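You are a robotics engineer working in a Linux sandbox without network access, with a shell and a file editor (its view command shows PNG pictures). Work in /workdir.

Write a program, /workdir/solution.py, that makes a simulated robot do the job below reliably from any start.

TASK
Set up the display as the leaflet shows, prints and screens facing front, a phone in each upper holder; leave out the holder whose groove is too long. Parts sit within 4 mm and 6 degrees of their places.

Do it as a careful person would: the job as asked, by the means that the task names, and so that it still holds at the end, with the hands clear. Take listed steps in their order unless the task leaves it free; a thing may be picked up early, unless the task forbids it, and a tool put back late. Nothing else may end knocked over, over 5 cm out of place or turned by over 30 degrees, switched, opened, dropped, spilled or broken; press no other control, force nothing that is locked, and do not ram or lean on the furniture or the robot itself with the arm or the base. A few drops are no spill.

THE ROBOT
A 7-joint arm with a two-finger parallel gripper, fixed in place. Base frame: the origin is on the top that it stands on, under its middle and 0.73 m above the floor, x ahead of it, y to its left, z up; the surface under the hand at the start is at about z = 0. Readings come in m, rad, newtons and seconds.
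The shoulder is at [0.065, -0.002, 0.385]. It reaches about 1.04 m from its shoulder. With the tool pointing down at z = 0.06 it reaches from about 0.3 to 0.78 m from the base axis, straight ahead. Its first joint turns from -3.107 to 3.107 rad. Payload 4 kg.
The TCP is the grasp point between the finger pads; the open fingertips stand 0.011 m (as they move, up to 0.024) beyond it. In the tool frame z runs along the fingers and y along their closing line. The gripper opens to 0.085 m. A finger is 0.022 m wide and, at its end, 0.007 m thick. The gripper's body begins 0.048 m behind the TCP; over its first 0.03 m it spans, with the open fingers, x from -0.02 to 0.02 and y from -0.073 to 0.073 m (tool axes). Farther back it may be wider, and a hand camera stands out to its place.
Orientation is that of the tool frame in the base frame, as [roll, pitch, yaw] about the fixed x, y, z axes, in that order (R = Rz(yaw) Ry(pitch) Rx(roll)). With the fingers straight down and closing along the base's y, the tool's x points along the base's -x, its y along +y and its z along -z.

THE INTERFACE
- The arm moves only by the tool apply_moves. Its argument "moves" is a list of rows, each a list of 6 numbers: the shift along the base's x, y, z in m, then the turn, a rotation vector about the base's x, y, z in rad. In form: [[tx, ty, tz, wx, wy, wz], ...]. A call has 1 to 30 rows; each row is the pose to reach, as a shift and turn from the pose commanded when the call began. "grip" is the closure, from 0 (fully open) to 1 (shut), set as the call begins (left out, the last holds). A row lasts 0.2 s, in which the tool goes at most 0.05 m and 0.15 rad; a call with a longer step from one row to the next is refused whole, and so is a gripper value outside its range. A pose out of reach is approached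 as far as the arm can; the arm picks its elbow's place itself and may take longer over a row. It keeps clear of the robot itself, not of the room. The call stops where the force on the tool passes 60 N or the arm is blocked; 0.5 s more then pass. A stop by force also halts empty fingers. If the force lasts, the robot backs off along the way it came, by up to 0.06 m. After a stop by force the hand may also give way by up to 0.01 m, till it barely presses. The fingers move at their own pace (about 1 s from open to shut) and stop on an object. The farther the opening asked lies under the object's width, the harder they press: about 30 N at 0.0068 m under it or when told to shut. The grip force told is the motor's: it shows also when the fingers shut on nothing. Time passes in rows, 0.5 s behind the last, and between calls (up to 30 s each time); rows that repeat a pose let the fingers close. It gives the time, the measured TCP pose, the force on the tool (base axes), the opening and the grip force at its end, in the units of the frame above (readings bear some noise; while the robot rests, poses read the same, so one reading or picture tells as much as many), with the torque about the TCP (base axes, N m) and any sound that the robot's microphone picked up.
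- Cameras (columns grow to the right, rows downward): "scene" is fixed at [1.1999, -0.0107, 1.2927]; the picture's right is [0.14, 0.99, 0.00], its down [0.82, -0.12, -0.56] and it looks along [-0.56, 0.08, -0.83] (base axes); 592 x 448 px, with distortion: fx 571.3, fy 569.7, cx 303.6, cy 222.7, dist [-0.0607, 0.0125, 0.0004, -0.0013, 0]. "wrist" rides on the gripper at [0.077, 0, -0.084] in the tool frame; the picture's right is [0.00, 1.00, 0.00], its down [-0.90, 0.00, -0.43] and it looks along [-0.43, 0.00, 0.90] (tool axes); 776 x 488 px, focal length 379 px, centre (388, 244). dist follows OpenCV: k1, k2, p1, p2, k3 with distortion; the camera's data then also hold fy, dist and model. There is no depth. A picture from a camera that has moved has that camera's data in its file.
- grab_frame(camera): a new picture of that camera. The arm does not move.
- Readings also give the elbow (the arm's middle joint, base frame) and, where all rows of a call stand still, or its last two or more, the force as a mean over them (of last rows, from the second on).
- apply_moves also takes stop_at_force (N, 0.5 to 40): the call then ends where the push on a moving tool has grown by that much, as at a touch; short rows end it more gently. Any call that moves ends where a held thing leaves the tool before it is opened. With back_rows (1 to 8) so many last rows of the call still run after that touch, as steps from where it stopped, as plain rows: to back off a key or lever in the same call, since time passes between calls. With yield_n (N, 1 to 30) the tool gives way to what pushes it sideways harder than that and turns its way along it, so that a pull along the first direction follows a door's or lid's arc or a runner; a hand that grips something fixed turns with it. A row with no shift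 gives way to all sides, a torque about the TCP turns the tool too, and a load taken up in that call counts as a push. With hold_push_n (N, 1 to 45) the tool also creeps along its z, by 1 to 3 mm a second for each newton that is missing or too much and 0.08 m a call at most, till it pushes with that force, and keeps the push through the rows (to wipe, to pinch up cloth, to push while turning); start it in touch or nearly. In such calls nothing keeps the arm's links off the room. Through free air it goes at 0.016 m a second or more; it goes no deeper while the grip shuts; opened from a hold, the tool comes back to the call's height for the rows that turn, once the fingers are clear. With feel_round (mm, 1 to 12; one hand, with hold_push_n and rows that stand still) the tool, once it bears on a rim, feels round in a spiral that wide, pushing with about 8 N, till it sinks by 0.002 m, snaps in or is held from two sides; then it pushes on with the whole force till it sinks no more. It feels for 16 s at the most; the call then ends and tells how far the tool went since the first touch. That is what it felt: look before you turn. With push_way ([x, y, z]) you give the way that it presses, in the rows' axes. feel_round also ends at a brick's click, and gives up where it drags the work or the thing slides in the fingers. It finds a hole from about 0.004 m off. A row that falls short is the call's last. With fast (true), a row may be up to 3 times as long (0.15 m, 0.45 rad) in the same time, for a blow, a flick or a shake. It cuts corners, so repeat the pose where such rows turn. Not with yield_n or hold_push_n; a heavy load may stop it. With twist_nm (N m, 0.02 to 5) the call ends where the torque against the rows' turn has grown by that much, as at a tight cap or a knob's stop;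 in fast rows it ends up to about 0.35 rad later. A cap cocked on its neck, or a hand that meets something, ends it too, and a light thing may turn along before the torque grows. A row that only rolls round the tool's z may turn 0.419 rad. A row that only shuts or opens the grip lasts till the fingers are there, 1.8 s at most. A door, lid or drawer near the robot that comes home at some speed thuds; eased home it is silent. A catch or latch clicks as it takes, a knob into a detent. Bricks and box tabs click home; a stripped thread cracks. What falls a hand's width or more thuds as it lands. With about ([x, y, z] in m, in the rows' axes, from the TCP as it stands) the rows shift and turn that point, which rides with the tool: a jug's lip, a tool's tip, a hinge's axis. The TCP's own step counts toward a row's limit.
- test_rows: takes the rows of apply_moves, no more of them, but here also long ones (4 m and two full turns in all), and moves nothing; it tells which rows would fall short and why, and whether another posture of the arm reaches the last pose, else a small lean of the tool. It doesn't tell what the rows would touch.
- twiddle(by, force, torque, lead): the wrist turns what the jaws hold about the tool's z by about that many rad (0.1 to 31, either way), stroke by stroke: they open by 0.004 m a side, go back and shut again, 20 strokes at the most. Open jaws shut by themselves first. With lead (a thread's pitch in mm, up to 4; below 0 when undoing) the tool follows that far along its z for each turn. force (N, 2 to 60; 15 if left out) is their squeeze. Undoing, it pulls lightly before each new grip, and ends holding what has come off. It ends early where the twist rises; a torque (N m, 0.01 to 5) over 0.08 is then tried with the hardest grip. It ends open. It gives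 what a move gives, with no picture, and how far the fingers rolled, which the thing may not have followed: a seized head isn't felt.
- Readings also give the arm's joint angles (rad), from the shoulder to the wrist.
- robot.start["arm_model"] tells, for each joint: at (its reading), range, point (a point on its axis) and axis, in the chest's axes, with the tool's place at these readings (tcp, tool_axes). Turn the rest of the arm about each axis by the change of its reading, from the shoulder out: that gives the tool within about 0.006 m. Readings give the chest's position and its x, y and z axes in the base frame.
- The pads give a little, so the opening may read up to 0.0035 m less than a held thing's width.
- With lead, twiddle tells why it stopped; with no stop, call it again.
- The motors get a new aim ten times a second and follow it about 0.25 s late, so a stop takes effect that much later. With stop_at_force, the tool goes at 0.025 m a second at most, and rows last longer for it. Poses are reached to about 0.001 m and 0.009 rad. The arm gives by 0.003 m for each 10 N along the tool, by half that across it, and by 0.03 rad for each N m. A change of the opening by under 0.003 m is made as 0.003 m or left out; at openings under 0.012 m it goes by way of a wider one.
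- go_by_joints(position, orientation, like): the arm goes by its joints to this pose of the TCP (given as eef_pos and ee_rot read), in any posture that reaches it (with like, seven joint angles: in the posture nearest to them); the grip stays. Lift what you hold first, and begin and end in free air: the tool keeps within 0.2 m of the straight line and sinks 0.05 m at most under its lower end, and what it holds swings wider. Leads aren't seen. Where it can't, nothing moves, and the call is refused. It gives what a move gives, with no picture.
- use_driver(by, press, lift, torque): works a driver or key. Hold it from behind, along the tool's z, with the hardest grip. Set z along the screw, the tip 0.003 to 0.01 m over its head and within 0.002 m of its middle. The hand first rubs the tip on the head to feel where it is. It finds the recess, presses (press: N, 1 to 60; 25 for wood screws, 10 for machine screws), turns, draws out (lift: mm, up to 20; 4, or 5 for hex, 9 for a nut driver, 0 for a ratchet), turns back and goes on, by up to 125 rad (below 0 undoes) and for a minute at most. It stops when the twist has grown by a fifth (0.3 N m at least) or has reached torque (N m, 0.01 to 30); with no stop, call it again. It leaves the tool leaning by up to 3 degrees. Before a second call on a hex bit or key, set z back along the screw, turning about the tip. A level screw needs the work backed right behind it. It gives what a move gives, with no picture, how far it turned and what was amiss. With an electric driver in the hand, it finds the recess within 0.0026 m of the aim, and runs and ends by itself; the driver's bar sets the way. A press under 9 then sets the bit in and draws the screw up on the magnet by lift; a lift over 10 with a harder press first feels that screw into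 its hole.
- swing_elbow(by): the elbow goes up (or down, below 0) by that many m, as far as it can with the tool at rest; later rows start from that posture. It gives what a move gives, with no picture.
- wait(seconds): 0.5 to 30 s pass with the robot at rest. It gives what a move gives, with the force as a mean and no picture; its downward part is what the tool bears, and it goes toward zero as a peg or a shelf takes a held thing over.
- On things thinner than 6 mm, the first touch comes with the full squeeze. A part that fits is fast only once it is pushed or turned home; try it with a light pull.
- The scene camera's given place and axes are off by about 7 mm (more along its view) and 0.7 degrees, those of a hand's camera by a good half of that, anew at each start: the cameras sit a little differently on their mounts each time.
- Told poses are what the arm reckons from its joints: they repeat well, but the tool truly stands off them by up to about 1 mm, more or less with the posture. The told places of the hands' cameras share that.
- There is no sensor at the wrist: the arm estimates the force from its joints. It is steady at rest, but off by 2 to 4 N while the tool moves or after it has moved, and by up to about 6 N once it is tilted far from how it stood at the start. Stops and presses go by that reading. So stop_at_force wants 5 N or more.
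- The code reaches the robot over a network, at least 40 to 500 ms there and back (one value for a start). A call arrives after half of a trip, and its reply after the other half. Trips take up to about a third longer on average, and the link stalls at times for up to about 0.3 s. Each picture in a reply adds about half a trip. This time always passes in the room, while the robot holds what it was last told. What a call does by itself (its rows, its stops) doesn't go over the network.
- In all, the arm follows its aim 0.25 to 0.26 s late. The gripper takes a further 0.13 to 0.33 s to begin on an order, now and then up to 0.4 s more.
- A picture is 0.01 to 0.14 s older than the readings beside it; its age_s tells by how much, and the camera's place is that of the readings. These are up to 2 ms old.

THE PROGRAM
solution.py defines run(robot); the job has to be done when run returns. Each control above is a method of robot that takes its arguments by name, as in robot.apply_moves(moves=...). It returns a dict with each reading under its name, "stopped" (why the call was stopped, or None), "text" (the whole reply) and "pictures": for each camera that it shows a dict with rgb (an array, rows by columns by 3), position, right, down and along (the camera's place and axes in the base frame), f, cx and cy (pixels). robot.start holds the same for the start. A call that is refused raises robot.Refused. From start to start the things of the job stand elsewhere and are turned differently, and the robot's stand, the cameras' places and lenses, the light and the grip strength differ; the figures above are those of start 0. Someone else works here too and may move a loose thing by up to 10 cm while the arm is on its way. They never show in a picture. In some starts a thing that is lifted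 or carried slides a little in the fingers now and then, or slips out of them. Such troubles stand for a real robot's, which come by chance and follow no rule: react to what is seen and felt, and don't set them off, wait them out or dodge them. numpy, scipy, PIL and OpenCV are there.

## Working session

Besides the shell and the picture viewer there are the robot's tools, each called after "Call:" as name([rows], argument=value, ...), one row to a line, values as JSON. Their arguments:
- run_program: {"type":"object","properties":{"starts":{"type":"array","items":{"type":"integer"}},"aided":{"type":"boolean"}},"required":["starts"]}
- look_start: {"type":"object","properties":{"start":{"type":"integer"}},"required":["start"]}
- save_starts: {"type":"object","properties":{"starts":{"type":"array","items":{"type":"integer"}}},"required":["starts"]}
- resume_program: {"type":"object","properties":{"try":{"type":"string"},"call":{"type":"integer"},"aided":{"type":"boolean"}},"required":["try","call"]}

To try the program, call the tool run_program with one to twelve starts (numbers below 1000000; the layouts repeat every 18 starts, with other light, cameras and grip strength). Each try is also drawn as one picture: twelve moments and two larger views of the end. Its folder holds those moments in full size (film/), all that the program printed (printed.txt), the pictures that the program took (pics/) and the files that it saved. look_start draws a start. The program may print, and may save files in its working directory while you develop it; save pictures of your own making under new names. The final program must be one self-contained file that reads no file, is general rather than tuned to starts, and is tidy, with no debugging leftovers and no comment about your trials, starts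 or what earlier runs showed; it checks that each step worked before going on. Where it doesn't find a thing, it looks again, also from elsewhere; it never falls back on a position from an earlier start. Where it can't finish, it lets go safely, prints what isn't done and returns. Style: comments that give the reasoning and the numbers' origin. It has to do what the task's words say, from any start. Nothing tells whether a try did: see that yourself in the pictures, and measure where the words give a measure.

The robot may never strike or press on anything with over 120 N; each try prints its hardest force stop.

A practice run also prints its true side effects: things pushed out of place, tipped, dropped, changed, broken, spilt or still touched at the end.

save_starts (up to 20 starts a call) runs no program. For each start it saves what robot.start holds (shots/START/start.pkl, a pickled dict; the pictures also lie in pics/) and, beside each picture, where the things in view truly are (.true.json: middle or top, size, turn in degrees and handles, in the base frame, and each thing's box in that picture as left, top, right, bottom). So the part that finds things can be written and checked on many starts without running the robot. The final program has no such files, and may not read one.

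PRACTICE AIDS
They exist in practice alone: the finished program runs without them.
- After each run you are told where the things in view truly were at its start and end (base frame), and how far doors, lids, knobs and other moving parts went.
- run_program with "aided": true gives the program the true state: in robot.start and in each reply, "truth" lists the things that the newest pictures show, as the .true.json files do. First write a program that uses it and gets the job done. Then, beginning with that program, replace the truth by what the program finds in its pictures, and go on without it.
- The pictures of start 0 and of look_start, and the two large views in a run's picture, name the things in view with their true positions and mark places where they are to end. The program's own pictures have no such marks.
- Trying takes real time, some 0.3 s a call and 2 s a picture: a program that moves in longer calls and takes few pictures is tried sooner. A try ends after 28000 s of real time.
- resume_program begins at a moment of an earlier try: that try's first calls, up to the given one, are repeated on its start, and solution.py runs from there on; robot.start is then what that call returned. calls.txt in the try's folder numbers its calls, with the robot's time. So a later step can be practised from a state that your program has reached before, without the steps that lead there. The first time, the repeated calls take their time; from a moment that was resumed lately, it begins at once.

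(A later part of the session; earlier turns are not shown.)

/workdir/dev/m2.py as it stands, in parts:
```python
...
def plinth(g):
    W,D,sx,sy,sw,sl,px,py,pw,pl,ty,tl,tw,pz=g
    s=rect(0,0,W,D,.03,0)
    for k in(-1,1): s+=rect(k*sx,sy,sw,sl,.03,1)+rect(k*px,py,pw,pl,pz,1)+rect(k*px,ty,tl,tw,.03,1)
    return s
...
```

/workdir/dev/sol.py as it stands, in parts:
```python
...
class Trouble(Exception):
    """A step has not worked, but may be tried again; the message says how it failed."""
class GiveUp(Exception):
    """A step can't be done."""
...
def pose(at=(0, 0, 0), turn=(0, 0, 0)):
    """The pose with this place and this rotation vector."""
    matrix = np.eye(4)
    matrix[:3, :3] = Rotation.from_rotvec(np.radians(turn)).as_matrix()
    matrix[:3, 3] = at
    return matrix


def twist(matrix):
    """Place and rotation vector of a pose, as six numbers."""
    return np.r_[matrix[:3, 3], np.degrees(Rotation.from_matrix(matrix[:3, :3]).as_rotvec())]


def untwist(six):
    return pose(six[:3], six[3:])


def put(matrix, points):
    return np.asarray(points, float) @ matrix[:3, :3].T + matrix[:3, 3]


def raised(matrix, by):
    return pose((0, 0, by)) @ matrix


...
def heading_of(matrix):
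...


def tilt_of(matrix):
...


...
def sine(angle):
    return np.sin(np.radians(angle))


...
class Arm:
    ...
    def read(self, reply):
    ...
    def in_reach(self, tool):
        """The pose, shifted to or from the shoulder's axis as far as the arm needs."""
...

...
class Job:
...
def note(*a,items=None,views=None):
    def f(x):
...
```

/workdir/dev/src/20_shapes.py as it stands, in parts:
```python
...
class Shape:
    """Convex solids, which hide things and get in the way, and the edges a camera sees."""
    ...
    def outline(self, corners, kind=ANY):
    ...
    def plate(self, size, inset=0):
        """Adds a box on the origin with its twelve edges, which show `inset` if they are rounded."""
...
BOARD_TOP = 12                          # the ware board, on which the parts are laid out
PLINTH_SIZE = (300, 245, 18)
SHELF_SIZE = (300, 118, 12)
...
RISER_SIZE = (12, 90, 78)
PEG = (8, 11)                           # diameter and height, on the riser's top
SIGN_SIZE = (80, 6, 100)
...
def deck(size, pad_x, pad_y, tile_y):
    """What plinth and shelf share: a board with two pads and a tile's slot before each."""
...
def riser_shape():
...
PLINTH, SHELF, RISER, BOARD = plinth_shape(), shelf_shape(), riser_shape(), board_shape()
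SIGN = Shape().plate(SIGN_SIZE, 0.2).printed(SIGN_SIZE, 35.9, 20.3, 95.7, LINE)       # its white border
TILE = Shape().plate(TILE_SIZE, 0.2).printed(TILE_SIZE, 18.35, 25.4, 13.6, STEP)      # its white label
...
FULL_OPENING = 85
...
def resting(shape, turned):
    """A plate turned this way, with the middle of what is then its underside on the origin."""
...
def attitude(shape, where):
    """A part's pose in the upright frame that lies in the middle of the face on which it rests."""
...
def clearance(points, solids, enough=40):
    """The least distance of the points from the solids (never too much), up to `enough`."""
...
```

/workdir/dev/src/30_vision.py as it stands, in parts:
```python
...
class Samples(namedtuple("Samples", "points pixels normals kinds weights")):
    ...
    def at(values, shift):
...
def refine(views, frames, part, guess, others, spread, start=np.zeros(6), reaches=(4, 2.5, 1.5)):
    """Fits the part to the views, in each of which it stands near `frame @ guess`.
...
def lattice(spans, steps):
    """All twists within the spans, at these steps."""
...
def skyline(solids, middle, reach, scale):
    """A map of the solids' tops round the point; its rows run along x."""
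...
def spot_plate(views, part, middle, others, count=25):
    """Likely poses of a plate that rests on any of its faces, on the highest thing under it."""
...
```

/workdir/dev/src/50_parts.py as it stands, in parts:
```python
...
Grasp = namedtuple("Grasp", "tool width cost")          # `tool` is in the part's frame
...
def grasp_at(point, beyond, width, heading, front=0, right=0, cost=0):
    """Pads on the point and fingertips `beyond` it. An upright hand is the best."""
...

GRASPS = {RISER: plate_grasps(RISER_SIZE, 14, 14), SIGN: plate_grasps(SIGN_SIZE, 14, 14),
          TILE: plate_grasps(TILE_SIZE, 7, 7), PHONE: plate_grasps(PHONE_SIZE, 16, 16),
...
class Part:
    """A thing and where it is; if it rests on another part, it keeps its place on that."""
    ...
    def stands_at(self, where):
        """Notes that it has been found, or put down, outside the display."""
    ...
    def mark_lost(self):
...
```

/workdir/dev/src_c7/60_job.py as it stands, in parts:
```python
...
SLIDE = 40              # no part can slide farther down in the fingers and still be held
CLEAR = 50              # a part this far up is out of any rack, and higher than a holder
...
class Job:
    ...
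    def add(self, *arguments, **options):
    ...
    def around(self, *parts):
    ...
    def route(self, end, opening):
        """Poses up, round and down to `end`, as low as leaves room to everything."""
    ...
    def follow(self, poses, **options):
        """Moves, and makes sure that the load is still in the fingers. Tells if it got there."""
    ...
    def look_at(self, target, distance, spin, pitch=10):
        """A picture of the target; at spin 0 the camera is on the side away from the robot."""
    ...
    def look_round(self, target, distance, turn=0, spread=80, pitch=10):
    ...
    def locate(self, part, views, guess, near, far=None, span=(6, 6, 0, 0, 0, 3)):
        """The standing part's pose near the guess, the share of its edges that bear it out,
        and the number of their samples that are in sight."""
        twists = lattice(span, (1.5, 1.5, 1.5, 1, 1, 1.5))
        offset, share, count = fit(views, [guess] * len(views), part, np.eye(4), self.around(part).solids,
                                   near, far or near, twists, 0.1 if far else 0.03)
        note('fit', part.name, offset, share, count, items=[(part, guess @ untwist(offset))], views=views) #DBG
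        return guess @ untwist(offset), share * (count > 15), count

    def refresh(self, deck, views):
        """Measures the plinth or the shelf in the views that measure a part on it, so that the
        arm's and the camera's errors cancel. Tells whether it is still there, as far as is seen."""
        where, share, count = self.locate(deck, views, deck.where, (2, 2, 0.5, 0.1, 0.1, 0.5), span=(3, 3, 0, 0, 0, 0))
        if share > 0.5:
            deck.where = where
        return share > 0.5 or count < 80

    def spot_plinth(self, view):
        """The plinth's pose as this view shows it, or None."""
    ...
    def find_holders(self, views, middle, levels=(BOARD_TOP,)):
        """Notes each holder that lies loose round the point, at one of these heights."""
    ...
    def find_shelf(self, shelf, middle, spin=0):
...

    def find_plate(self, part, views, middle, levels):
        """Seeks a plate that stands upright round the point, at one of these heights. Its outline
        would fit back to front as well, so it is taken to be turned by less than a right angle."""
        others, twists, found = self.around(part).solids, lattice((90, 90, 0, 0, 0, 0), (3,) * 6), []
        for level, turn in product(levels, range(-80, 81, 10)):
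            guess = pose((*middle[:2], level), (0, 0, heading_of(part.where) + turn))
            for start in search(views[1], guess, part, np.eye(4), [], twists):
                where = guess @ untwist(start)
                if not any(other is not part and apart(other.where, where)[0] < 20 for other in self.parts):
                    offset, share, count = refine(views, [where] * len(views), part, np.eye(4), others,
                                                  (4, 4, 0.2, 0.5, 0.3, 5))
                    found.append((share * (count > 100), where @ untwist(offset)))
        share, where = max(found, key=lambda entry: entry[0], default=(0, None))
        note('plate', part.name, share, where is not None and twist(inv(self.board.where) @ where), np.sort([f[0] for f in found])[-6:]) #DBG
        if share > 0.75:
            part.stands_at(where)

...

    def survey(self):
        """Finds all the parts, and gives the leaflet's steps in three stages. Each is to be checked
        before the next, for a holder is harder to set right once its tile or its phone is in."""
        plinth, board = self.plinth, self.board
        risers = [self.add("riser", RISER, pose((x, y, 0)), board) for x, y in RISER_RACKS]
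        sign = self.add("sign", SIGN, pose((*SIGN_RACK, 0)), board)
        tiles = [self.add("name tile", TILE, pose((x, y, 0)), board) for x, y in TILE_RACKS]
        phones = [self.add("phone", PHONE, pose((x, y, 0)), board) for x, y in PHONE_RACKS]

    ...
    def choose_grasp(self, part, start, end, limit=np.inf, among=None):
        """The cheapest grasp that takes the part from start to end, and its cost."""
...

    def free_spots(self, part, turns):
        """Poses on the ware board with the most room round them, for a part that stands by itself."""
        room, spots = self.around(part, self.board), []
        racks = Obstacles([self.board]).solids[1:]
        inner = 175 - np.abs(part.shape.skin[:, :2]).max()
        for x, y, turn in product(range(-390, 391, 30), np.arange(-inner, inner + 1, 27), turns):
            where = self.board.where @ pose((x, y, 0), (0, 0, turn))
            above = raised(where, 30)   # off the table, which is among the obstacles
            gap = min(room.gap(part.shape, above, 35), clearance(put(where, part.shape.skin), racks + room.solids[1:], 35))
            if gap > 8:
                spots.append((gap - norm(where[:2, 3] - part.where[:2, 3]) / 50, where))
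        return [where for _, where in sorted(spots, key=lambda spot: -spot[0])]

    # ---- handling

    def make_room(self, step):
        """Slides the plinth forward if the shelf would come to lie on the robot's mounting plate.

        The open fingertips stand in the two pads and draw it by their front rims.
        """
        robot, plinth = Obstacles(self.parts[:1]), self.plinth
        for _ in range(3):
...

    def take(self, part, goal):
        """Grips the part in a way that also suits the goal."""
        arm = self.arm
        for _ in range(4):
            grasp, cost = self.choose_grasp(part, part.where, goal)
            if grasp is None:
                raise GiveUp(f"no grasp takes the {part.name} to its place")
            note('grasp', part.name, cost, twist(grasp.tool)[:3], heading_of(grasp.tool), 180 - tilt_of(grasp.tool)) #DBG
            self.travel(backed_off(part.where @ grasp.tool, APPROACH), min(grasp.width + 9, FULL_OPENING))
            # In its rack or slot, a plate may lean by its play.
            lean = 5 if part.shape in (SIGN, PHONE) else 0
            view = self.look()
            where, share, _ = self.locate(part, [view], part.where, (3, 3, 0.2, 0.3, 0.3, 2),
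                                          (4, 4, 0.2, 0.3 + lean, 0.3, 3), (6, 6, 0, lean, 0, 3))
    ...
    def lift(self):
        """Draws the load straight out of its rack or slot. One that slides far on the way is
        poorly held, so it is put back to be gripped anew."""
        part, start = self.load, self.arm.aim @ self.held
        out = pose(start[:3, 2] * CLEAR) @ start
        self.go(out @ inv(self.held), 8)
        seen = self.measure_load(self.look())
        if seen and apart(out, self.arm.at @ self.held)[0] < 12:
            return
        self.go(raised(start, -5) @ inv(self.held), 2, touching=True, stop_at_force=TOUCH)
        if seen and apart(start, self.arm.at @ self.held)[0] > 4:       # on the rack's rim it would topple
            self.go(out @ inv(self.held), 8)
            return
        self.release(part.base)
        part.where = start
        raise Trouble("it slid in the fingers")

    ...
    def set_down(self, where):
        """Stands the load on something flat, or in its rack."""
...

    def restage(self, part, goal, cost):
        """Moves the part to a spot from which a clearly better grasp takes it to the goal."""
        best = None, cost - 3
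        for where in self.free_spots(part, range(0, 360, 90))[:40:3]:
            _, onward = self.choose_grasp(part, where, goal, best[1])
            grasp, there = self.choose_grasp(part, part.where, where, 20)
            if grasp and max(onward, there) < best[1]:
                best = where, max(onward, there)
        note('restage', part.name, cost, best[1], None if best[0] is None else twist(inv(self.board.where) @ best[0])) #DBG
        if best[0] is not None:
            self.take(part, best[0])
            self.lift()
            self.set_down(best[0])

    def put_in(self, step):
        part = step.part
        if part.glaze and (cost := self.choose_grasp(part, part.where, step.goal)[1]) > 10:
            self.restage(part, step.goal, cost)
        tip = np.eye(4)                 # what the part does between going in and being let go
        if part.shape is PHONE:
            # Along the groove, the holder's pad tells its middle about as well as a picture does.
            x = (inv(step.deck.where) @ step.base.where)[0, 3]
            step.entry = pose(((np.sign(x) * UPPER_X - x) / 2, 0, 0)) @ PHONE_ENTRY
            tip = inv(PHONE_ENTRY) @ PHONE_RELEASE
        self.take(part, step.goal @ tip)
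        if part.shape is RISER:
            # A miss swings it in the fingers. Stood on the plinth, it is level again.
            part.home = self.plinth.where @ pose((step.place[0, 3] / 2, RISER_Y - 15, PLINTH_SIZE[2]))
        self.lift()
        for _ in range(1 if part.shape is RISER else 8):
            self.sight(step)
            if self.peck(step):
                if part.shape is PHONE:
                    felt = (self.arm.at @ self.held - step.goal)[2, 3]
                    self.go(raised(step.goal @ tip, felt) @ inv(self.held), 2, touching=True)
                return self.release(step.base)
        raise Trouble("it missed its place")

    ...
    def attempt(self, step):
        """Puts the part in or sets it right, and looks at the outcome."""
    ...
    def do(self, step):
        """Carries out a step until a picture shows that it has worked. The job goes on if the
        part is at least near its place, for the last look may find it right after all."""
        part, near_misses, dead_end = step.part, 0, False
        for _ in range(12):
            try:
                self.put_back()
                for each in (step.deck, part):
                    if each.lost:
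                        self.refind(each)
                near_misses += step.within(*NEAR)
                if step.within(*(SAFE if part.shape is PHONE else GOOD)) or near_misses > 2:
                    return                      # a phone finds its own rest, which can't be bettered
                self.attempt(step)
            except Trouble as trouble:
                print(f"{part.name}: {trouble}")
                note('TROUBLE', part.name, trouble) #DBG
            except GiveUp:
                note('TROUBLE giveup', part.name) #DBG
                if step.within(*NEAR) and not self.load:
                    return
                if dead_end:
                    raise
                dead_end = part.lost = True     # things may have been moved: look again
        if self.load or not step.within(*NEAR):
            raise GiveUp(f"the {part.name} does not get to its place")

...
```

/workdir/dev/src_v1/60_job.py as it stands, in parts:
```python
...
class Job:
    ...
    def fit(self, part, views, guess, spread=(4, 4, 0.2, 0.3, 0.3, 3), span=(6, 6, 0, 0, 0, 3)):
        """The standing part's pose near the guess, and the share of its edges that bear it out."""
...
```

View /tmp/a.png

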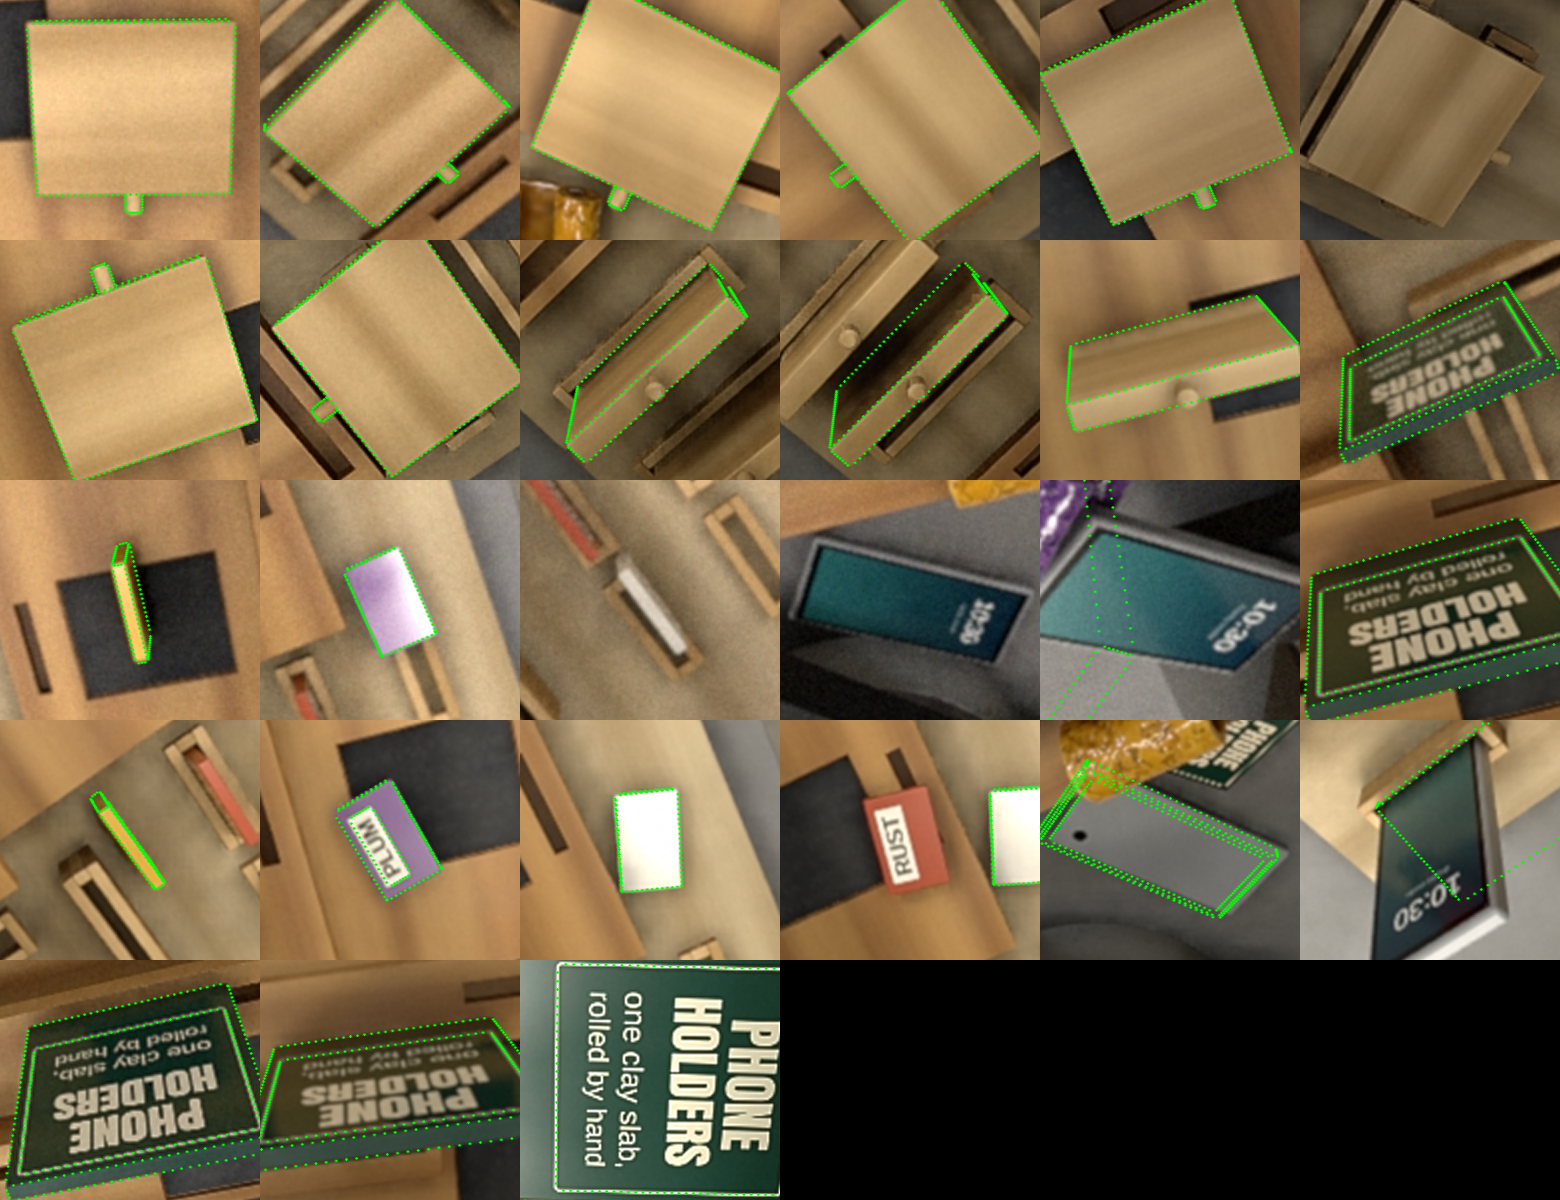

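```bash
cd /workdir/dev; python3 - <<'E'
p='src/20_shapes.py'; s=open(p).read()
s=s.replace('''SIGN = Shape().plate(SIGN_SIZE''','''# The round peg's outline is too vague to measure by, but it tells the top of a riser that lies flat.
FALLEN_RISER = riser_shape().outline([(0, side * PEG[0] / 2, RISER_SIZE[2] + rise)
                                      for side, rise in ((-1, 0), (-1, PEG[1]), (1, PEG[1]), (1, 0))])
SIGN = Shape().plate(SIGN_SIZE''')
open(p,'w').write(s)

p='src/50_parts.py'; s=open(p).read()
s=s.replace('''GRASPS = {RISER''','''def fallen_grasps(shape, lying, leans):
    """Across x of a plate that has the attitude `lying`, with the wrist leaning to -y.

    The fingertips' corners reach to 2 mm from the floor, also when -y has been turned up.
    They are a third of the plate away from its middle, where a riser has its peg.
    """
    width, depth, height = np.ptp(put(lying, shape.corners[0]), axis=0)
    grasps = []
    for heading, lean in product((-90, 90), leans):
        along, up = 11 * sine(90 - lean), 11 * sine(lean)
        tips = (0, min(along - min(depth / 3, 30), depth / 2 - 2 - along), max(0.75 * height - up, 2 + up))
        tool, _, cost = grasp_at(tips, 0, width, heading, lean, cost=(2 * lean > 45) * (90 - lean) ** 2 / 300)
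        grasps.append(Grasp(inv(lying) @ tool, width, cost))
    return grasps


def turns_left(shape, where):
    """How many right angles a plate has to be turned to stand upright. A riser that lies flat
    needs two, for the fingers don't span its length."""
    up = where[2, :3]
    return 0 if up[2] > 0.7 else 2 if up[2] < -0.7 or (shape is RISER and abs(up[0]) > 0.7) else 1


GRASPS = {RISER''')
open(p,'w').write(s)

p='src/60_job.py'; s=open(p).read()
def sub(a,b,new):
    global s
    i=s.index(a); j=s.index(b,i); s=s[:i]+new+s[j:]
sub('''        twists = lattice(span,''','''    def refresh(''','''        twists, lying = lattice(span, (1.5, 1.5, 1.5, 1, 1, 1.5)), attitude(part.shape, guess)
        offset, share, count = fit(views, [guess @ inv(lying)] * len(views), part, lying, self.around(part).solids,
                                   near, far or near, twists, 0.1 if far else 0.03)
        note('fit', part.name, offset, share, count, items=[(part, guess @ inv(lying) @ untwist(offset) @ lying)], views=views) #DBG
        return guess @ inv(lying) @ untwist(offset) @ lying, share * (count > 15), count

''')
sub('''    def find_plate(''','''    def survey(''','''    def fit_flips(self, part, views, guess):
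        """Fits a plate in each of the ways round that have the same outline. Gives the share
        of its edges that agree, their samples' number and its pose."""
        middle, others, fits = pose(part.shape.corners[0].mean(0)), self.around(part).solids, []
        for turn in ((0, 0, 0), (180, 0, 0), (0, 180, 0), (0, 0, 180)):
            where = guess @ middle @ pose(turn=turn) @ inv(middle)
            if part.shape is RISER and tilt_of(where) > 135:        # it can't stand on its peg
                continue
            lying = attitude(part.shape, where)
            model = Part(part.name, FALLEN_RISER, where) if turns_left(part.shape, where) and part.shape is RISER else part
            offset, share, count = refine(views, [where @ inv(lying)] * len(views), model, lying, others,
                                          (4, 4, 4, 5, 5, 5), reaches=(6, 4, 2.5, 1.5))
            fits.append((share * (count > 100), count, where @ inv(lying) @ untwist(offset) @ lying))
        return fits

    def find_plate(self, part, views, middle):
        """Seeks a plate that has fallen or been put down round the point, on any of its faces."""
        centre = part.shape.corners[0].mean(0)
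        twins = [put(other.where, centre) for other in self.parts if other.shape is part.shape and other is not part]
        fits = [entry for guess in spot_plate(views, part, middle, self.around(part).solids)
                for entry in self.fit_flips(part, views, guess)
                if all(norm(put(entry[2], centre) - twin) > 15 for twin in twins)]
        share, _, where = max(fits, key=lambda entry: entry[0], default=(0, 0, None))
        note('plate', part.name, share, np.sort([f[0] for f in fits])[-6:]) #DBG
        if share > 0.75:                # wrong places get up to 0.7
            # The print or the peg adds edges that agree. If neither shows, it has likely toppled about its x.
            part.stands_at(max(self.fit_flips(part, views, where), key=lambda entry: (entry[0] - 0.5) * entry[1]
                               * (1 + 0.05 * entry[2][:3, 0] @ part.where[:3, 0]))[2])
            note('fallen', part.name, twist(inv(self.board.where) @ part.where), part.where[2, :3]) #DBG

    def find_small(self, part, middle, turn):
        """Looks round the point from three sides for a holder or a plate: where it was last,
        where it came from, and then anywhere."""
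        views = self.look_round(middle, 340, turn, pitch=10 if part.glaze else -10)     # aslant, to see a print
        lean = 0 if part.glaze or part.shape is RISER else 10
        for guess in (part.where, part.home):
            where, share, _ = self.locate(part, views, guess, (3, 3, 0.2, 0.3, 0.3, 2),
                                          (8, 8, 2, 1 + lean, 1, 5), (9, 9, 0, lean, 0, 6))
            if share > (0.6 if part.glaze else 0.7):
                part.where, part.lost = where, False
                break
        if part.lost and not part.glaze:
            self.find_plate(part, views, middle)
        levels = [BOARD_TOP] + [deck.where[2, 3] + size[2] for deck in self.parts
                                for shape, size in ((PLINTH, PLINTH_SIZE), (SHELF, SHELF_SIZE)) if deck.shape is shape]
        # This also notes a holder that has been moved into the fingers' way.
        self.find_holders(views, middle, levels if part.lost and part.glaze else levels[:1])

    def refind(self, part):
        """Looks for a part that isn't where it was, first there and then farther around."""
        middle, others = put(part.where, part.shape.skin.mean(0)), self.around(part).solids
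        for shift, turn in (((0, 0), 0), ((0, 0), 40), ((120, 0), 0), ((-120, 0), 0), ((0, -120), 0), ((0, 120), 0)):
            point = middle + self.board.where[:3, :2] @ shift
            point[2] = min(point[2], np.median(skyline(others, point, 60, 3)) + 50)     # it doesn't hang in the air
            if part.shape is SHELF:
                self.find_shelf(part, point, turn)
            elif part.shape is not PLINTH:
                self.find_small(part, point, turn)
            elif (where := self.spot_plinth(self.look_at(point, 400, turn))) is not None:
                part.stands_at(pose((*where[:2, 3], BOARD_TOP), (0, 0, heading_of(where))))
            if not part.lost:
                return
        raise GiveUp(f"the {part.name} is not to be found")

''')
sub('''    def free_spots(''','''    # ---- handling''','''    def free_spots(self, part, lying=np.eye(4)):
        """Poses with room round them for a part in this attitude, the nearest first. They are on
        the ware board, and for a riser also on the plinth, which is still bare."""
        solids, spots = self.around(part).solids, []
        inner = 175 - np.abs(put(lying, part.shape.skin)[:, :2]).max()
        floors = [self.board.where @ pose((x, y, 0)) for x, y in product(range(-390, 391, 30), np.arange(-inner, inner + 1, 27))]
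        if part.shape is RISER:
            floors += [self.plinth.where @ pose((x, y, PLINTH_SIZE[2])) for x, y in product(range(-60, 61, 30), (40, 70))]
        for floor in floors:
            higher = [solid for solid in solids if solid.corners[:, 2].max() > floor[2, 3] + 1]
            turned = (floor @ pose(turn=(0, 0, turn)) @ lying for turn in range(0, 360, 90))
            spots += [where for where in turned if clearance(put(where, part.shape.skin), higher, 12) > 10]
        return sorted(spots, key=lambda where: norm(where[:2, 3] - part.where[:2, 3]))

''')
s=s.replace('def take(self, part, goal):','def take(self, part, goal, among=None):').replace('grasp, cost = self.choose_grasp(part, part.where, goal)\n            if grasp is None:','grasp, cost = self.choose_grasp(part, part.where, goal, among=among)\n            if grasp is None:')
s=s.replace('out = pose(start[:3, 2] * CLEAR) @ start','out = pose((start @ inv(attitude(part.shape, start)))[:3, 2] * CLEAR) @ start')
sub('''    def restage(''','''        tip = np.eye(4) ''','''    def restage(self, part, spots, onward, among=None, limit=np.inf):
        """Moves the part to the spot that costs least to get to and, as `onward` tells, to go on
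        from. Tells whether there was one within the limit."""
        best = None
        for where in spots:
            cost = self.choose_grasp(part, part.where, where, limit, among)[1]
            if cost < limit and (cost := max(cost, onward(where))) < limit:
                best, limit = where, cost
        note('restage', part.name, len(spots), limit, None if best is None else twist(inv(self.board.where) @ best)) #DBG
        if best is not None:
            self.take(part, best, among)
            self.lift()
            self.set_down(best)
        return best is not None

    def turn_up(self, step):
        """Turns a fallen plate by a right angle towards upright; the hand leans by half of that
        at either end. If it has no room for that, the plate is first shifted as it lies."""
        part, shape, quarter = step.part, step.part.shape, pose(turn=(-90, 0, 0))
        ways = [pose(turn=(0, 0, turn)) @ attitude(shape, part.where) for turn in range(0, 360, 90)]
        ways = [lying for lying in ways if turns_left(shape, quarter @ lying) < turns_left(shape, lying)
                and np.ptp(put(lying, shape.corners[0])[:, 0]) < FULL_OPENING]
        for shifted, lying in product((False, True), ways):
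            leaning = fallen_grasps(shape, lying, (35, 45, 55))

            def onward(where):
                if shifted:
                    return self.choose_grasp(part, where, where, among=leaning)[1]
                return 0 if turns_left(shape, where) else self.choose_grasp(part, where, step.goal)[1]

            spots = self.free_spots(part, lying if shifted else resting(shape, quarter @ lying))[:300:3]
            if self.restage(part, spots, onward, fallen_grasps(shape, lying, (0, 20)) if shifted else leaning):
                # A print that lay underneath now shows which way round it is.
                middle = put(part.where, shape.corners[0].mean(0))
                return self.find_plate(part.mark_lost(), self.look_round(middle, 340, pitch=-10), middle)
        raise GiveUp(f"the {part.name} can't be stood up")

    def put_in(self, step):
        part = step.part
        if part.glaze and (cost := self.choose_grasp(part, part.where, step.goal)[1]) > 10:
            # It may be turned awkwardly, and is then put down elsewhere for a clearly better grasp.
            self.restage(part, self.free_spots(part)[:40:3],
                         lambda where: self.choose_grasp(part, where, step.goal, cost)[1], limit=cost - 3)
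''')
s=s.replace('''                self.attempt(step)
            except Trouble''','''                if turns_left(part.shape, part.where):
                    self.turn_up(step)
                else:
                    self.attempt(step)
            except Trouble''')
open(p,'w').write(s)
E
cat > exp12.py <<'E'
_sight=Job.sight
def _s(self,step):
    """lets a plate go on its way, once"""
    arm,part=self.arm,step.part
    if not hasattr(self,'rng'): self.rng=np.random.default_rng(int(abs(arm.robot.start['pictures']['scene']['position'][0])*1e4)+SEED); self.dropped=set()
    if part.shape in WHICH and id(part) not in self.dropped:
        self.dropped.add(id(part))
        end=raised(step.goal,step.depth+SLIDE)@inv(self.held)
        poses=[arm.in_reach(t) for t in self.route(end,arm.opening)]
        k=int(self.rng.integers(0,max(len(poses)-4,1)))
        if k: arm.follow(poses[:k])
        arm.follow(poses[k:k+4],opening=min(self.grasp.width+8,85))
        part.base,part.place=None,arm.at@self.held; self.load=None; part.lost=True
        note('DROP',part.name,twist(part.where),twist(inv(self.board.where)@part.where))
        note('STATE',twist(arm.mount).tolist(),list(arm.balance),twist(self.board.where).tolist(),twist(self.plinth.where).tolist())
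        raise Trouble('dropped on purpose')
    return _sight(self,step)
Job.sight=_s
_survey=Job.survey
def _sv(self):
    st=_survey(self); self.make_room(self.steps[2])
    return PICK(st)
Job.survey=_sv
E
cat > cfg.py <<'E'
SEED=1; WHICH=(RISER,); PICK=lambda st:[st[0][:2]]
Job.inspect=lambda s,x:None
E
python3 build.py hook.py exp12.py cfg.py; python3 -c "import sol"
```

```text
(no output)
```

Call:
run_program(starts=[0,2,4], aided=true)

```text
start 0: the program ran to its end; ended at 812 s after 352 calls; force stops 0; side effects: none; picture: runs/043_start0/film.png
truly, at the start (base frame, m): display riser middle [0.454, -0.013, 0.057], turned 135.0 degrees; display riser middle [0.413, 0.028, 0.057], turned 135.0 degrees; display shelf middle [0.605, -0.022, 0.029], turned -135.0 degrees; green sign middle [0.502, 0.074, 0.062], turned 135.0 degrees; dummy phone middle [0.093, 0.327, 0.085], turned 135.0 degrees; yellow phone holder middle [0.194, 0.385, 0.033], turned 45.0 degrees; yellow name tile middle [0.626, 0.141, 0.027], turned 135.0 degrees; dummy phone middle [0.012, 0.408, 0.085], turned 135.0 degrees; purple phone holder middle [0.208, 0.527, 0.033], turned 45.0 degrees; purple name tile middle [0.573, 0.194, 0.027], turned 135.0 degrees; white phone holder middle [0.272, 0.463, 0.033], turned 45.0 degrees; white name tile middle [0.583, 0.099, 0.027], turned 135.0 degrees; red phone holder middle [0.067, 0.513, 0.032], turned 45.0 degrees; red name tile middle [0.53, 0.152, 0.027], turned 135.0 degrees; long yellow phone holder middle [0.142, 0.588, 0.033], turned 45.0 degrees; display plinth middle [0.33, 0.224, 0.021], turned 135.0 degrees
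truly, at the end (base frame, m): display riser middle [0.384, 0.087, 0.061], turned 135.0 degrees; display riser middle [0.19, 0.275, 0.062], turned 135.0 degrees; display shelf middle [0.605, -0.022, 0.029], turned -135.0 degrees; green sign middle [0.502, 0.074, 0.062], turned 135.0 degrees; dummy phone middle [0.093, 0.327, 0.085], turned 135.0 degrees; yellow phone holder middle [0.194, 0.385, 0.033], turned 45.0 degrees; yellow name tile middle [0.626, 0.141, 0.027], turned 135.0 degrees; dummy phone middle [0.012, 0.408, 0.085], turned 135.0 degrees; purple phone holder middle [0.208, 0.527, 0.033], turned 45.0 degrees; purple name tile middle [0.573, 0.194, 0.027], turned 135.0 degrees; white phone holder middle [0.272, 0.463, 0.033], turned 45.0 degrees; white name tile middle [0.583, 0.099, 0.027], turned 135.0 degrees; red phone holder middle [0.067, 0.513, 0.032], turned 45.0 degrees; red name tile middle [0.53, 0.152, 0.027], turned 135.0 degrees; display plinth middle [0.33, 0.224, 0.021], turned 135.0 degrees; display ware board middle [0.344, 0.238, 0.021], turned 135.0 degrees
riser: dropped on purpose
riser: dropped on purpose
riser: it missed its place
riser: it slid in the fingers
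Not in place: shelf, sign, yellow holder, purple holder, white holder, red holder, yellow name tile, purple name tile, white name tile, red name tile, phone, phone.

start 2: the program ran to its end; ended at 993 s after 358 calls; force stops 0; side effects: none; picture: runs/043_start2/film.png
truly, at the start (base frame, m): display riser middle [0.489, -0.048, 0.057], turned 135.0 degrees; display riser middle [0.448, -0.007, 0.057], turned 135.0 degrees; display shelf middle [0.64, -0.057, 0.029], turned -135.0 degrees; green sign middle [0.537, 0.038, 0.062], turned 135.0 degrees; dummy phone middle [0.129, 0.291, 0.085], turned 135.0 degrees; yellow phone holder middle [0.232, 0.345, 0.033], turned -125.0 degrees; yellow name tile middle [0.661, 0.105, 0.027], turned 135.0 degrees; dummy phone middle [0.047, 0.373, 0.085], turned 135.0 degrees; purple phone holder middle [0.244, 0.492, 0.033], turned 45.0 degrees; purple name tile middle [0.608, 0.158, 0.027], turned 135.0 degrees; white phone holder middle [0.308, 0.428, 0.033], turned 45.0 degrees; white name tile middle [0.619, 0.063, 0.027], turned 135.0 degrees; red phone holder middle [0.098, 0.465, 0.032], turned -20.0 degrees; red name tile middle [0.566, 0.116, 0.027], turned 135.0 degrees; display plinth middle [0.366, 0.189, 0.021], turned 135.0 degrees; display ware board middle [0.38, 0.203, 0.021], turned 135.0 degrees
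truly, at the end (base frame, m): display riser middle [0.417, 0.049, 0.062], turned 135.0 degrees; display riser middle [0.225, 0.239, 0.062], turned 135.0 degrees; display shelf middle [0.64, -0.057, 0.029], turned -135.0 degrees; green sign middle [0.537, 0.038, 0.062], turned 135.0 degrees; dummy phone middle [0.129, 0.291, 0.085], turned 135.0 degrees; yellow phone holder middle [0.232, 0.345, 0.033], turned -125.0 degrees; yellow name tile middle [0.661, 0.105, 0.027], turned 135.0 degrees; dummy phone middle [0.047, 0.373, 0.085], turned 135.0 degrees; purple phone holder middle [0.244, 0.492, 0.033], turned 45.0 degrees; purple name tile middle [0.608, 0.158, 0.027], turned 135.0 degrees; white phone holder middle [0.308, 0.428, 0.033], turned 45.0 degrees; white name tile middle [0.619, 0.063, 0.027], turned 135.0 degrees; red phone holder middle [0.098, 0.465, 0.032], turned -20.0 degrees; red name tile middle [0.566, 0.116, 0.027], turned 135.0 degrees; display plinth middle [0.366, 0.189, 0.021], turned 135.0 degrees; display ware board middle [0.38, 0.203, 0.021], turned 135.0 degrees
riser: dropped on purpose
riser: dropped on purpose
riser: it missed its place
Not in place: shelf, sign, yellow holder, purple holder, white holder, red holder, yellow name tile, purple name tile, white name tile, red name tile, phone, phone.

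start 4: the program ran to its end; ended at 662 s after 192 calls; force stops 0; side effects: none; picture: runs/043_start4/film.png
truly, at the start (base frame, m): display riser middle [0.212, -0.33, 0.057], turned 90.0 degrees; display riser middle [0.212, -0.272, 0.057], turned 90.0 degrees; display shelf middle [0.339, -0.496, 0.029], turned 21.0 degrees; green sign middle [0.307, -0.303, 0.062], turned 90.0 degrees; dummy phone middle [0.197, 0.165, 0.085], turned 90.0 degrees; yellow phone holder middle [0.31, 0.135, 0.033], turned 0.0 degrees; yellow name tile middle [0.442, -0.343, 0.027], turned 90.0 degrees; dummy phone middle [0.197, 0.28, 0.085], turned 90.0 degrees; purple phone holder middle [0.391, 0.217, 0.033], turned -11.0 degrees; purple name tile middle [0.442, -0.268, 0.027], turned 90.0 degrees; white phone holder middle [0.42, 0.135, 0.033], turned 0.0 degrees; white name tile middle [0.382, -0.343, 0.027], turned 90.0 degrees; red phone holder middle [0.297, 0.316, 0.032], turned -46.0 degrees; red name tile middle [0.382, -0.268, 0.027], turned 90.0 degrees; display plinth middle [0.292, -0.075, 0.021], turned 90.0 degrees; display ware board middle [0.312, -0.075, 0.021], turned 90.0 degrees
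truly, at the end (base frame, m): display riser middle [0.212, -0.261, 0.056], turned 90.0 degrees; display riser middle [0.228, 0.06, 0.062], turned 90.0 degrees; display shelf middle [0.339, -0.496, 0.029], turned 21.0 degrees; green sign middle [0.307, -0.303, 0.062], turned 90.0 degrees; dummy phone middle [0.197, 0.165, 0.085], turned 90.0 degrees; yellow phone holder middle [0.31, 0.135, 0.033], turned 0.0 degrees; yellow name tile middle [0.442, -0.343, 0.027], turned 90.0 degrees; dummy phone middle [0.197, 0.28, 0.085], turned 90.0 degrees; purple phone holder middle [0.391, 0.217, 0.033], turned -11.0 degrees; purple name tile middle [0.442, -0.268, 0.027], turned 90.0 degrees; white phone holder middle [0.42, 0.135, 0.033], turned 0.0 degrees; white name tile middle [0.382, -0.343, 0.027], turned 90.0 degrees; red phone holder middle [0.297, 0.316, 0.032], turned -46.0 degrees; red name tile middle [0.382, -0.268, 0.027], turned 90.0 degrees; display plinth middle [0.292, -0.075, 0.021], turned 90.0 degrees; display ware board middle [0.312, -0.075, 0.021], turned 90.0 degrees
riser: dropped on purpose
riser: dropped on purpose
Stopped: the riser can't be stood up
Not in place: riser, shelf, sign, yellow holder, purple holder, white holder, red holder, yellow name tile, purple name tile, white name tile, red name tile, phone, phone.
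```

```bash
cd /workdir/runs; for s in 0 2 4; do echo == $s; sed -n '/DROP/,$p' 043_start$s/notes.txt | grep -v " holder \|STATE\|fit riser\|fit plinth" | cut -c1-135 | awk '$2=="held"{printf "%s h%s ",$1,$(NF-1); next}{print}' | sed 's/\.00//g' | head -$((s==2?30:75)); done
```

```text
== 0
35 DROP riser [390.5 97.8 69.6 -0.52 -0.32 134.9] [-131.9 66.4 57.6 -0.39 0.27 -0.10]
35 TROUBLE riser dropped on purpose
41 plate riser 0.90 [0.55 0.55 0.90 0.90 0.90 0.90]
41 fallen riser [-169.5 82.8 -0.44 0.46 0.36 -0.79] [-0.01 0.01 1]
41 grasp riser 0.12 [0 -1.05 73.9] -90 6
47 gripped 12 [-0.60 1.10 1.50] [-0.22 0.21 0.03 -0.05 -0.07 -0.02]
49 h0.95 51 h0.95 53 h0.95 56 down [0 0 0] [0.08 -0.74 0.23] [-0.03 -0.06 -0.03] [0 1.50 0.60]
60 rests riser [-0.08 0.52 0.01 0 -0 0.06] [0.53 0.06]
60 grasp riser 0 [0 0 74.0] -90 0
67 gripped 12 [-0.80 0.50 -0.10] [0.26 0.14 0.34 -0.04 0.06 0.02]
69 h0.90 71 DROP riser [401.7 62.8 68.4 -0.19 0.10 134.8] [-164.6 83.2 56.4 0.02 0.16 -0.19]
71 TROUBLE riser dropped on purpose
77 plate riser 0.81 [0.80 0.80 0.81 0.81 0.81 0.81]
77 fallen riser [-217.9 79.6 17.6 -2.22 -89.2 -3.03] [1 0.01 0.01]
77 restage riser 36 inf None
77 restage riser 36 inf None
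77 restage riser 17 14.28 [-0.37 20.8 24.2 -69.4 -69.2 -69.4]
77 grasp riser 0 [16.3 -18.9 39.0] -90 90
83 gripped 78 [0.50 0.60 1.80] [-0.28 -0.37 -0.74 -0.09 0.03 0.07]
85 h0.81 89 h0.92 93 down [0 0 0] [0.24 -0.76 0.89] [-0.04 0.13 -0.11] [0.20 2 0.10]
103 plate riser 0.80 [0.76 0.76 0.80 0.80 0.80 0.80]
103 fallen riser [-1.31 21.5 23.8 -69.3 -69.0 -69.6] [1 -0 0]
103 restage riser 36 13.96 [270.0 49.0 44.9 -0 -127.3 127.3]
103 grasp riser 13.96 [13.3 -31.6 39.0] -135 90
109 gripped 78 [0.40 1 0.10] [-0.83 -0.35 -0.24 -0.06 0.33 0.04]
111 h0.93 115 swung [38.8 48.5 -9.28 123.3 -79.4 38.8 166.0] [-0.58 -0.08 0.08 0.04 -0.28 0.33]
116 h0.85 120 down [0 0 0] [0.77 -0.07 -0.74] [0.07 0.17 0.17] [-1 1.70 1.10]
130 plate riser 0.87 [0.85 0.85 0.86 0.86 0.87 0.87]
130 fallen riser [270.6 -29.7 44.8 0.37 127.2 127.3] [0 1 0]
130 restage riser 38 inf None
130 restage riser 36 13.50 [339.0 -17.0 44.9 69.3 -69.3 -69.3]
130 grasp riser 0 [-0 46.4 53.9] 45 90
136 gripped 12 [-1.70 3.10 0.60] [0.38 -0.24 0.12 0.28 0.19 0.03]
138 h0.73 141 h0.84 145 down [0 0 0] [-0.09 -0.12 -0.14] [0.11 0.31 0.10] [0.50 0.50 0.50]
154 plate riser 0.88 [0.87 0.87 0.87 0.87 0.88 0.88]
154 fallen riser [339.7 -16.5 45.1 69.3 -69.1 -69.0] [0 1 0]
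154 restage riser 38 13.50 [300.0 -22.1 -0.10 -0 0 -90.0]
154 grasp riser 13.50 [-0 31.6 74.1] 90 45
157 swung [36.0 51.1 -8.19 118.0 -72.2 40.6 162.3] [0.38 -0.44 -0.07 -0.13 -0.15 -0.01]
162 gripped 12 [-1.70 0.10 1.50] [0.27 0.21 -0.12 0.04 0.26 -0.04]
164 h0.92 168 h0.95 171 down [0 0 0] [0.58 -0.34 11.6] [0.04 -0.12 -0.06] [-1.10 0.20 0.70]
172 LOW ELBOW [106.0 73.9 20.6 55.0 8.31 88.1 38.3]
173 down [0 0 0] [0.65 -0.21 11.6] [0.04 0.17 -0.01] [-2.10 -0.10 0.60]
176 down [-0.20 0.20 0] [-0.11 -0.09 11.7] [0.21 0.09 -0.16] [-1.60 0.30 0.40]
178 down [-0.20 0.20 0] [-0.13 0.13 11.6] [-0.08 0.17 -0.24] [-2.10 0.50 -0.20]
181 down [-0.20 -0.80 0] [0.25 -1.53 11.6] [0.44 -0.12 0.28] [-1.70 0.90 -0.80]
183 down [-0.20 -0.80 0] [0.23 -1.32 11.6] [0.10 -0.12 0.17] [-1.10 0.30 -0.60]
186 down [0 0.80 0] [-0.19 0.02 11.4] [0.10 -0.16 0.21] [-2.80 -0.60 2]
188 down [0 0.80 0] [-0.04 1.47 11.4] [0.32 0.25 0.08] [-0.60 1 0.10]
191 down [-0.20 -0.60 0] [0.45 -0.20 11.5] [0.21 -0.12 0.05] [-2.70 0.90 0.90]
193 down [-0.20 -0.60 0] [0.53 0.33 11.5] [0.33 0.05 -0.12] [-0.50 1 0.40]
196 down [-0.40 -0.60 0] [-0.16 -0.58 11.6] [0.61 -0.04 -0.09] [-2.60 0.40 1.10]
198 down [-0.40 -0.60 0] [-0.95 -0.17 11.4] [0.44 -0.25 -0.29] [-3 1.20 -0.50]
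201 down [-0.20 -0.60 0] [-0.55 -1.04 11.4] [-0.08 -0.12 0.17] [-0.50 -0.60 0.30]
203 down [-0.20 -0.60 0] [-1.33 -1.02 11.5] [-0.08 -0.20 0.08] [-2.20 0.60 0.10]
206 down [-0.20 -0.60 0] [-0.32 -0.57 11.4] [0.33 0.09 0.07] [-2.80 1.70 0.40]
208 down [-0.20 -0.60 0] [-0.97 -1.16 11.5] [0.04 -0 0.16] [-3.10 0.70 0.40]
211 down [0 -0.60 0] [-0.10 -1.30 11.4] [0.44 -0.12 -0.01] [-2.20 0.80 -0.40]
213 down [0 -0.60 0] [-0.40 -0.86 11.4] [0.10 -0.04 -0.09] [-2.60 1.40 -0.20]
216 down [-0.20 0.80 0] [0 0.94 11.3] [-0.19 -0.04 -0.14] [-0.50 -0.80 0]
218 down [-0.20 0.80 0] [0.45 0.96 11.4] [0.21 -0.04 0.20] [-1.60 -0.60 -1.30]
227 plate riser 0.86 [0.61 0.61 0.86 0.86 0.86 0.86]
227 fallen riser [300.1 -20.7 11.5 0.02 -0.09 -89.9] [0 0 1]
227 grasp riser 0.70 [0 -1.05 73.9] -90 6
233 gripped 12 [-1.40 1.50 1.80] [-0.69 -0.04 0.14 0.19 -0.16 0.10]
235 h0.87 238 h0.89 240 h0.97 243 down [0 0 0] [-0.01 -1.09 11.3] [0.02 0.05 -0.03] [-1.30 1.90 0.20]
245 down [0 0 0] [-0.42 -0.17 11.1] [-0.09 -0.01 -0.04] [-1.30 1.70 0.10]
245 TROUBLE riser it missed its place
248 h0.90 251 down [0 0 0] [-0.41 0.43 11.4] [0.15 0.11 -0.01] [-1.80 0.40 1.80]
253 down [0 0 0] [-0.34 0.28 11.4] [0.09 0.11 -0.01] [-1.30 1 1.30]
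256 down [0.20 -0.40 0] [0.82 -0.78 11.3] [0.09 -0.30 -0.05] [-0.80 0.60 1.30]
258 down [0.20 -0.40 0] [0.89 -1 11.3] [-0.02 -0.30 -0.05] [-0.70 -0.10 1.20]
261 down [0 -0.40 0] [0.01 -0.23 11.3] [-0.26 0.11 -0.01] [-1.30 0.50 0.40]
263 down [0 -0.40 0] [-0.06 -0.38 11.3] [-0.31 0.11 -0.07] [-1.30 1.30 -0.20]
266 down [0.40 0.60 0] [0.45 1.02 11.1] [0.60 -0.01 -0.02] [-1.30 0.20 0]
== 2
35 DROP riser [380.9 132.2 70.2 -0.42 -0.95 135.0] [-51.4 48.2 58.2 -0.81 0.02 0.01]
35 TROUBLE riser dropped on purpose
41 plate riser 0.80 [0.79 0.79 0.80 0.80 0.80 0.80]
41 fallen riser [-98.4 65.4 24.1 -2.88 89.7 3.09] [-1 0 0]
41 restage riser 31 13.84 [-99.0 -125.0 44.9 -69.3 69.3 -69.3]
41 grasp riser 13.84 [-13.3 -31.6 39.0] -45 90
48 gripped 78 [-2 3.90 1.30] [0.28 0.43 -0.16 0.07 0.03 0.09]
50 h0.86 54 h0.96 58 down [0 0 0] [-0.15 -0.18 -0.45] [0.06 0.13 -0.08] [1.30 -0.30 -0.30]
68 plate riser 0.92 [0.88 0.88 0.91 0.91 0.92 0.92]
68 fallen riser [-21.1 -125.1 44.7 69.3 -69.1 -69.2] [0 1 0]
68 restage riser 33 13.50 [0 -130.1 -0.10 -0 -0 -90.0]
68 grasp riser 13.50 [0 31.6 74.1] -90 45
69 LOW ELBOW [-8.82 76.0 -35.5 52.9 -1.20 83.7 -54.6]
70 swung [-2.69 72.4 -17.2 53.3 -17.6 85.3 -45.6] [-0.27 0.24 0.18 0.08 -0.01 -0.01]
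75 gripped 11.90 [-1.10 1.40 -0.10] [-0.06 0.01 -0.02 -0.21 -0.10 -0.29]
77 h0.73 81 h0.68 84 down [0 0 0] [0.07 -0.06 9.50] [-0.02 0.15 -0.39] [1.30 2.50 1.20]
86 down [0 0 0] [-0.22 -0.23 9.56] [-0.13 0.03 0.13] [0 1.60 0.10]
89 down [0 0.60 0] [-0.91 0.40 9.51] [0.15 -0.14 0.02] [0.50 1.40 2.40]
91 down [0 0.60 0] [-0.65 1.39 9.33] [-0.25 -0.06 -0.18] [-0.60 1.90 0.10]
94 down [0.20 0.40 0] [-0.21 0.68 9.27] [0.04 -0.02 0.30] [-0.50 1.20 1.20]
96 down [0.20 0.40 0] [0.21 0.83 9.27] [0.04 -0.02 0.30] [-1 1.40 0.60]
99 down [0.40 -0.40 0] [0.50 -0.20 9.47] [0.04 0.15 -0.27] [-0.90 0.60 0.80]
101 down [0.40 -0.40 0] [0.71 -0.33 9.44] [0.09 -0.26 0.02] [-0.30 2.40 1.10]
104 down [0 -1 0] [-0.56 -0.98 9.41] [0.15 0.03 0.48] [1.10 2.30 1.50]
106 down [0 -1 0] [-0.19 -0.94 9.38] [0.38 -0.06 0.34] [0.70 2.10 1.60]
109 down [-0.40 0.40 0] [-0.05 0.42 9.31] [0.33 0.03 -0.27] [-0.40 0.50 1.80]
111 down [-0.40 0.40 0] [-0.48 0.82 9.51] [0.32 -0.06 -0.18] [0.40 1.90 0.70]
114 down [0.20 0.20 0] [-0.21 -0.14 9.37] [0.04 -0.30 0.35] [-1.20 1.40 0.90]
116 down [0.20 0.20 0] [-0.86 -0.27 9.33] [-0.25 -0.22 0.27] [-0.80 1.60 -0.50]
119 down [0.40 0.20 0] [0.44 0.17 9.38] [0.38 0.15 -0.04] [-0.90 1.80 1.20]
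== 4
35 DROP riser [279.1 -37.5 69.3 -1.52 -1.88 89.9] [37.3 32.7 57.3 -2.17 -0.22 -0.18]
35 TROUBLE riser dropped on purpose
41 plate riser 0.89 [0.88 0.88 0.88 0.88 0.89 0.89]
41 fallen riser [0.37 14.7 23.4 -0.49 89.6 0.19] [-1 -0 0.01]
41 restage riser 43 15.05 [-321.0 118.0 44.9 -69.3 -69.3 69.3]
41 grasp riser 15.05 [-13.3 -31.6 39.0] -45 90
48 gripped 78 [1.90 -0.80 1.10] [0.12 -0.51 -0.56 0.19 -0.18 0.23]
50 h0.69 54 swung [-43.6 60.0 11.7 80.0 25.2 72.1 -142.1] [0.14 0.13 -0.21 0.03 0.07 -0.25]
55 h0.87 58 down [0 0 0] [-0.31 0.03 -1.53] [0.08 0.04 -0.34] [0.90 0 6.90]
68 plate riser 0.92 [0.91 0.91 0.91 0.91 0.92 0.92]
68 fallen riser [-321.2 118.0 45.0 -69.4 -69.0 68.9] [0 -1 -0]
68 restage riser 44 14.17 [-270.0 -103.1 -0.10 -0 0 90.0]
68 grasp riser 14.17 [-0 -35.8 69.7] 90 55
74 gripped 12 [0.60 1.80 1.70] [-0.03 -0.43 0.44 -0.07 0.02 -0.03]
76 h0.98 81 h0.49 85 down [0 0 0] [-0.10 -0.74 3.06] [-0.07 0.07 0.11] [2.40 -2.50 3]
87 down [0 0 0] [0.70 -0.43 2.56] [-0.07 0.07 0.10] [2.30 -2.60 3.30]
91 swung [-32.9 70.8 -42.6 121.1 102.8 94.8 -175.3] [-0.18 0.30 0.09 -0.01 0.06 -0]
93 swung [-32.1 36.5 -16.4 98.6 42.6 57.5 -16.3] [-0.12 -0.85 -0.45 -0.10 0.04 -0.33]
99 plate riser 0.96 [0.96 0.96 0.96 0.96 0.96 0.96]
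99 fallen riser [-275.4 -103.3 -0.07 0 -0.10 90.0] [0 -0 1]
99 grasp riser 1.82 [0 -3.09 73.5] -90 18
106 gripped 12 [1.10 -1.50 1.20] [0.38 0.56 -0.49 -0.04 -0.19 -0.13]
108 h0.98 111 h0.99 113 h0.99 116 down [0 0 0] [-0.28 0.17 -0.02] [0.23 0.12 0] [2.10 -1.80 4.10]
120 rests riser [-0.16 0.47 0.01 0 0 -0.05] [0.49 0.05]
120 grasp riser 0.12 [0 -1.05 73.9] -90 6
127 gripped 12 [0.10 -1.80 1.30] [-0.48 -0.19 0.23 -0.10 -0.08 0.03]
129 h0.73 131 DROP riser [228.6 -224.7 69.4 0.02 0.17 90.0] [-149.8 83.3 57.4 0.12 0.10 -0.07]
131 TROUBLE riser dropped on purpose
137 plate riser 0.69 [0.62 0.62 0.62 0.62 0.69 0.69]
144 plate riser 0.63 [0.59 0.59 0.62 0.62 0.63 0.63]
151 plate riser 0.70 [0.47 0.47 0.48 0.48 0.69 0.70]
157 plate riser 0.60 [0.55 0.55 0.58 0.58 0.60 0.60]
164 plate riser 0.60 [0.60 0.60 0.60 0.60 0.60 0.60]
170 plate riser 0.61 [0.58 0.58 0.59 0.59 0.61 0.61]
170 TROUBLE giveup riser
177 plate riser 0.66 [0.63 0.63 0.63 0.64 0.66 0.66]
184 plate riser 0.67 [0.58 0.58 0.60 0.60 0.67 0.67]
191 plate riser 1 [0.73 0.73 0.98 0.98 1 1]
191 fallen riser [-105.3 143.1 10.8 70.2 69.6 -68.7] [-1 0.01 -0.02]
191 restage riser 43 inf None
191 restage riser 43 inf None
191 restage riser 16 inf None
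191 restage riser 16 inf None
191 TROUBLE giveup riser
```

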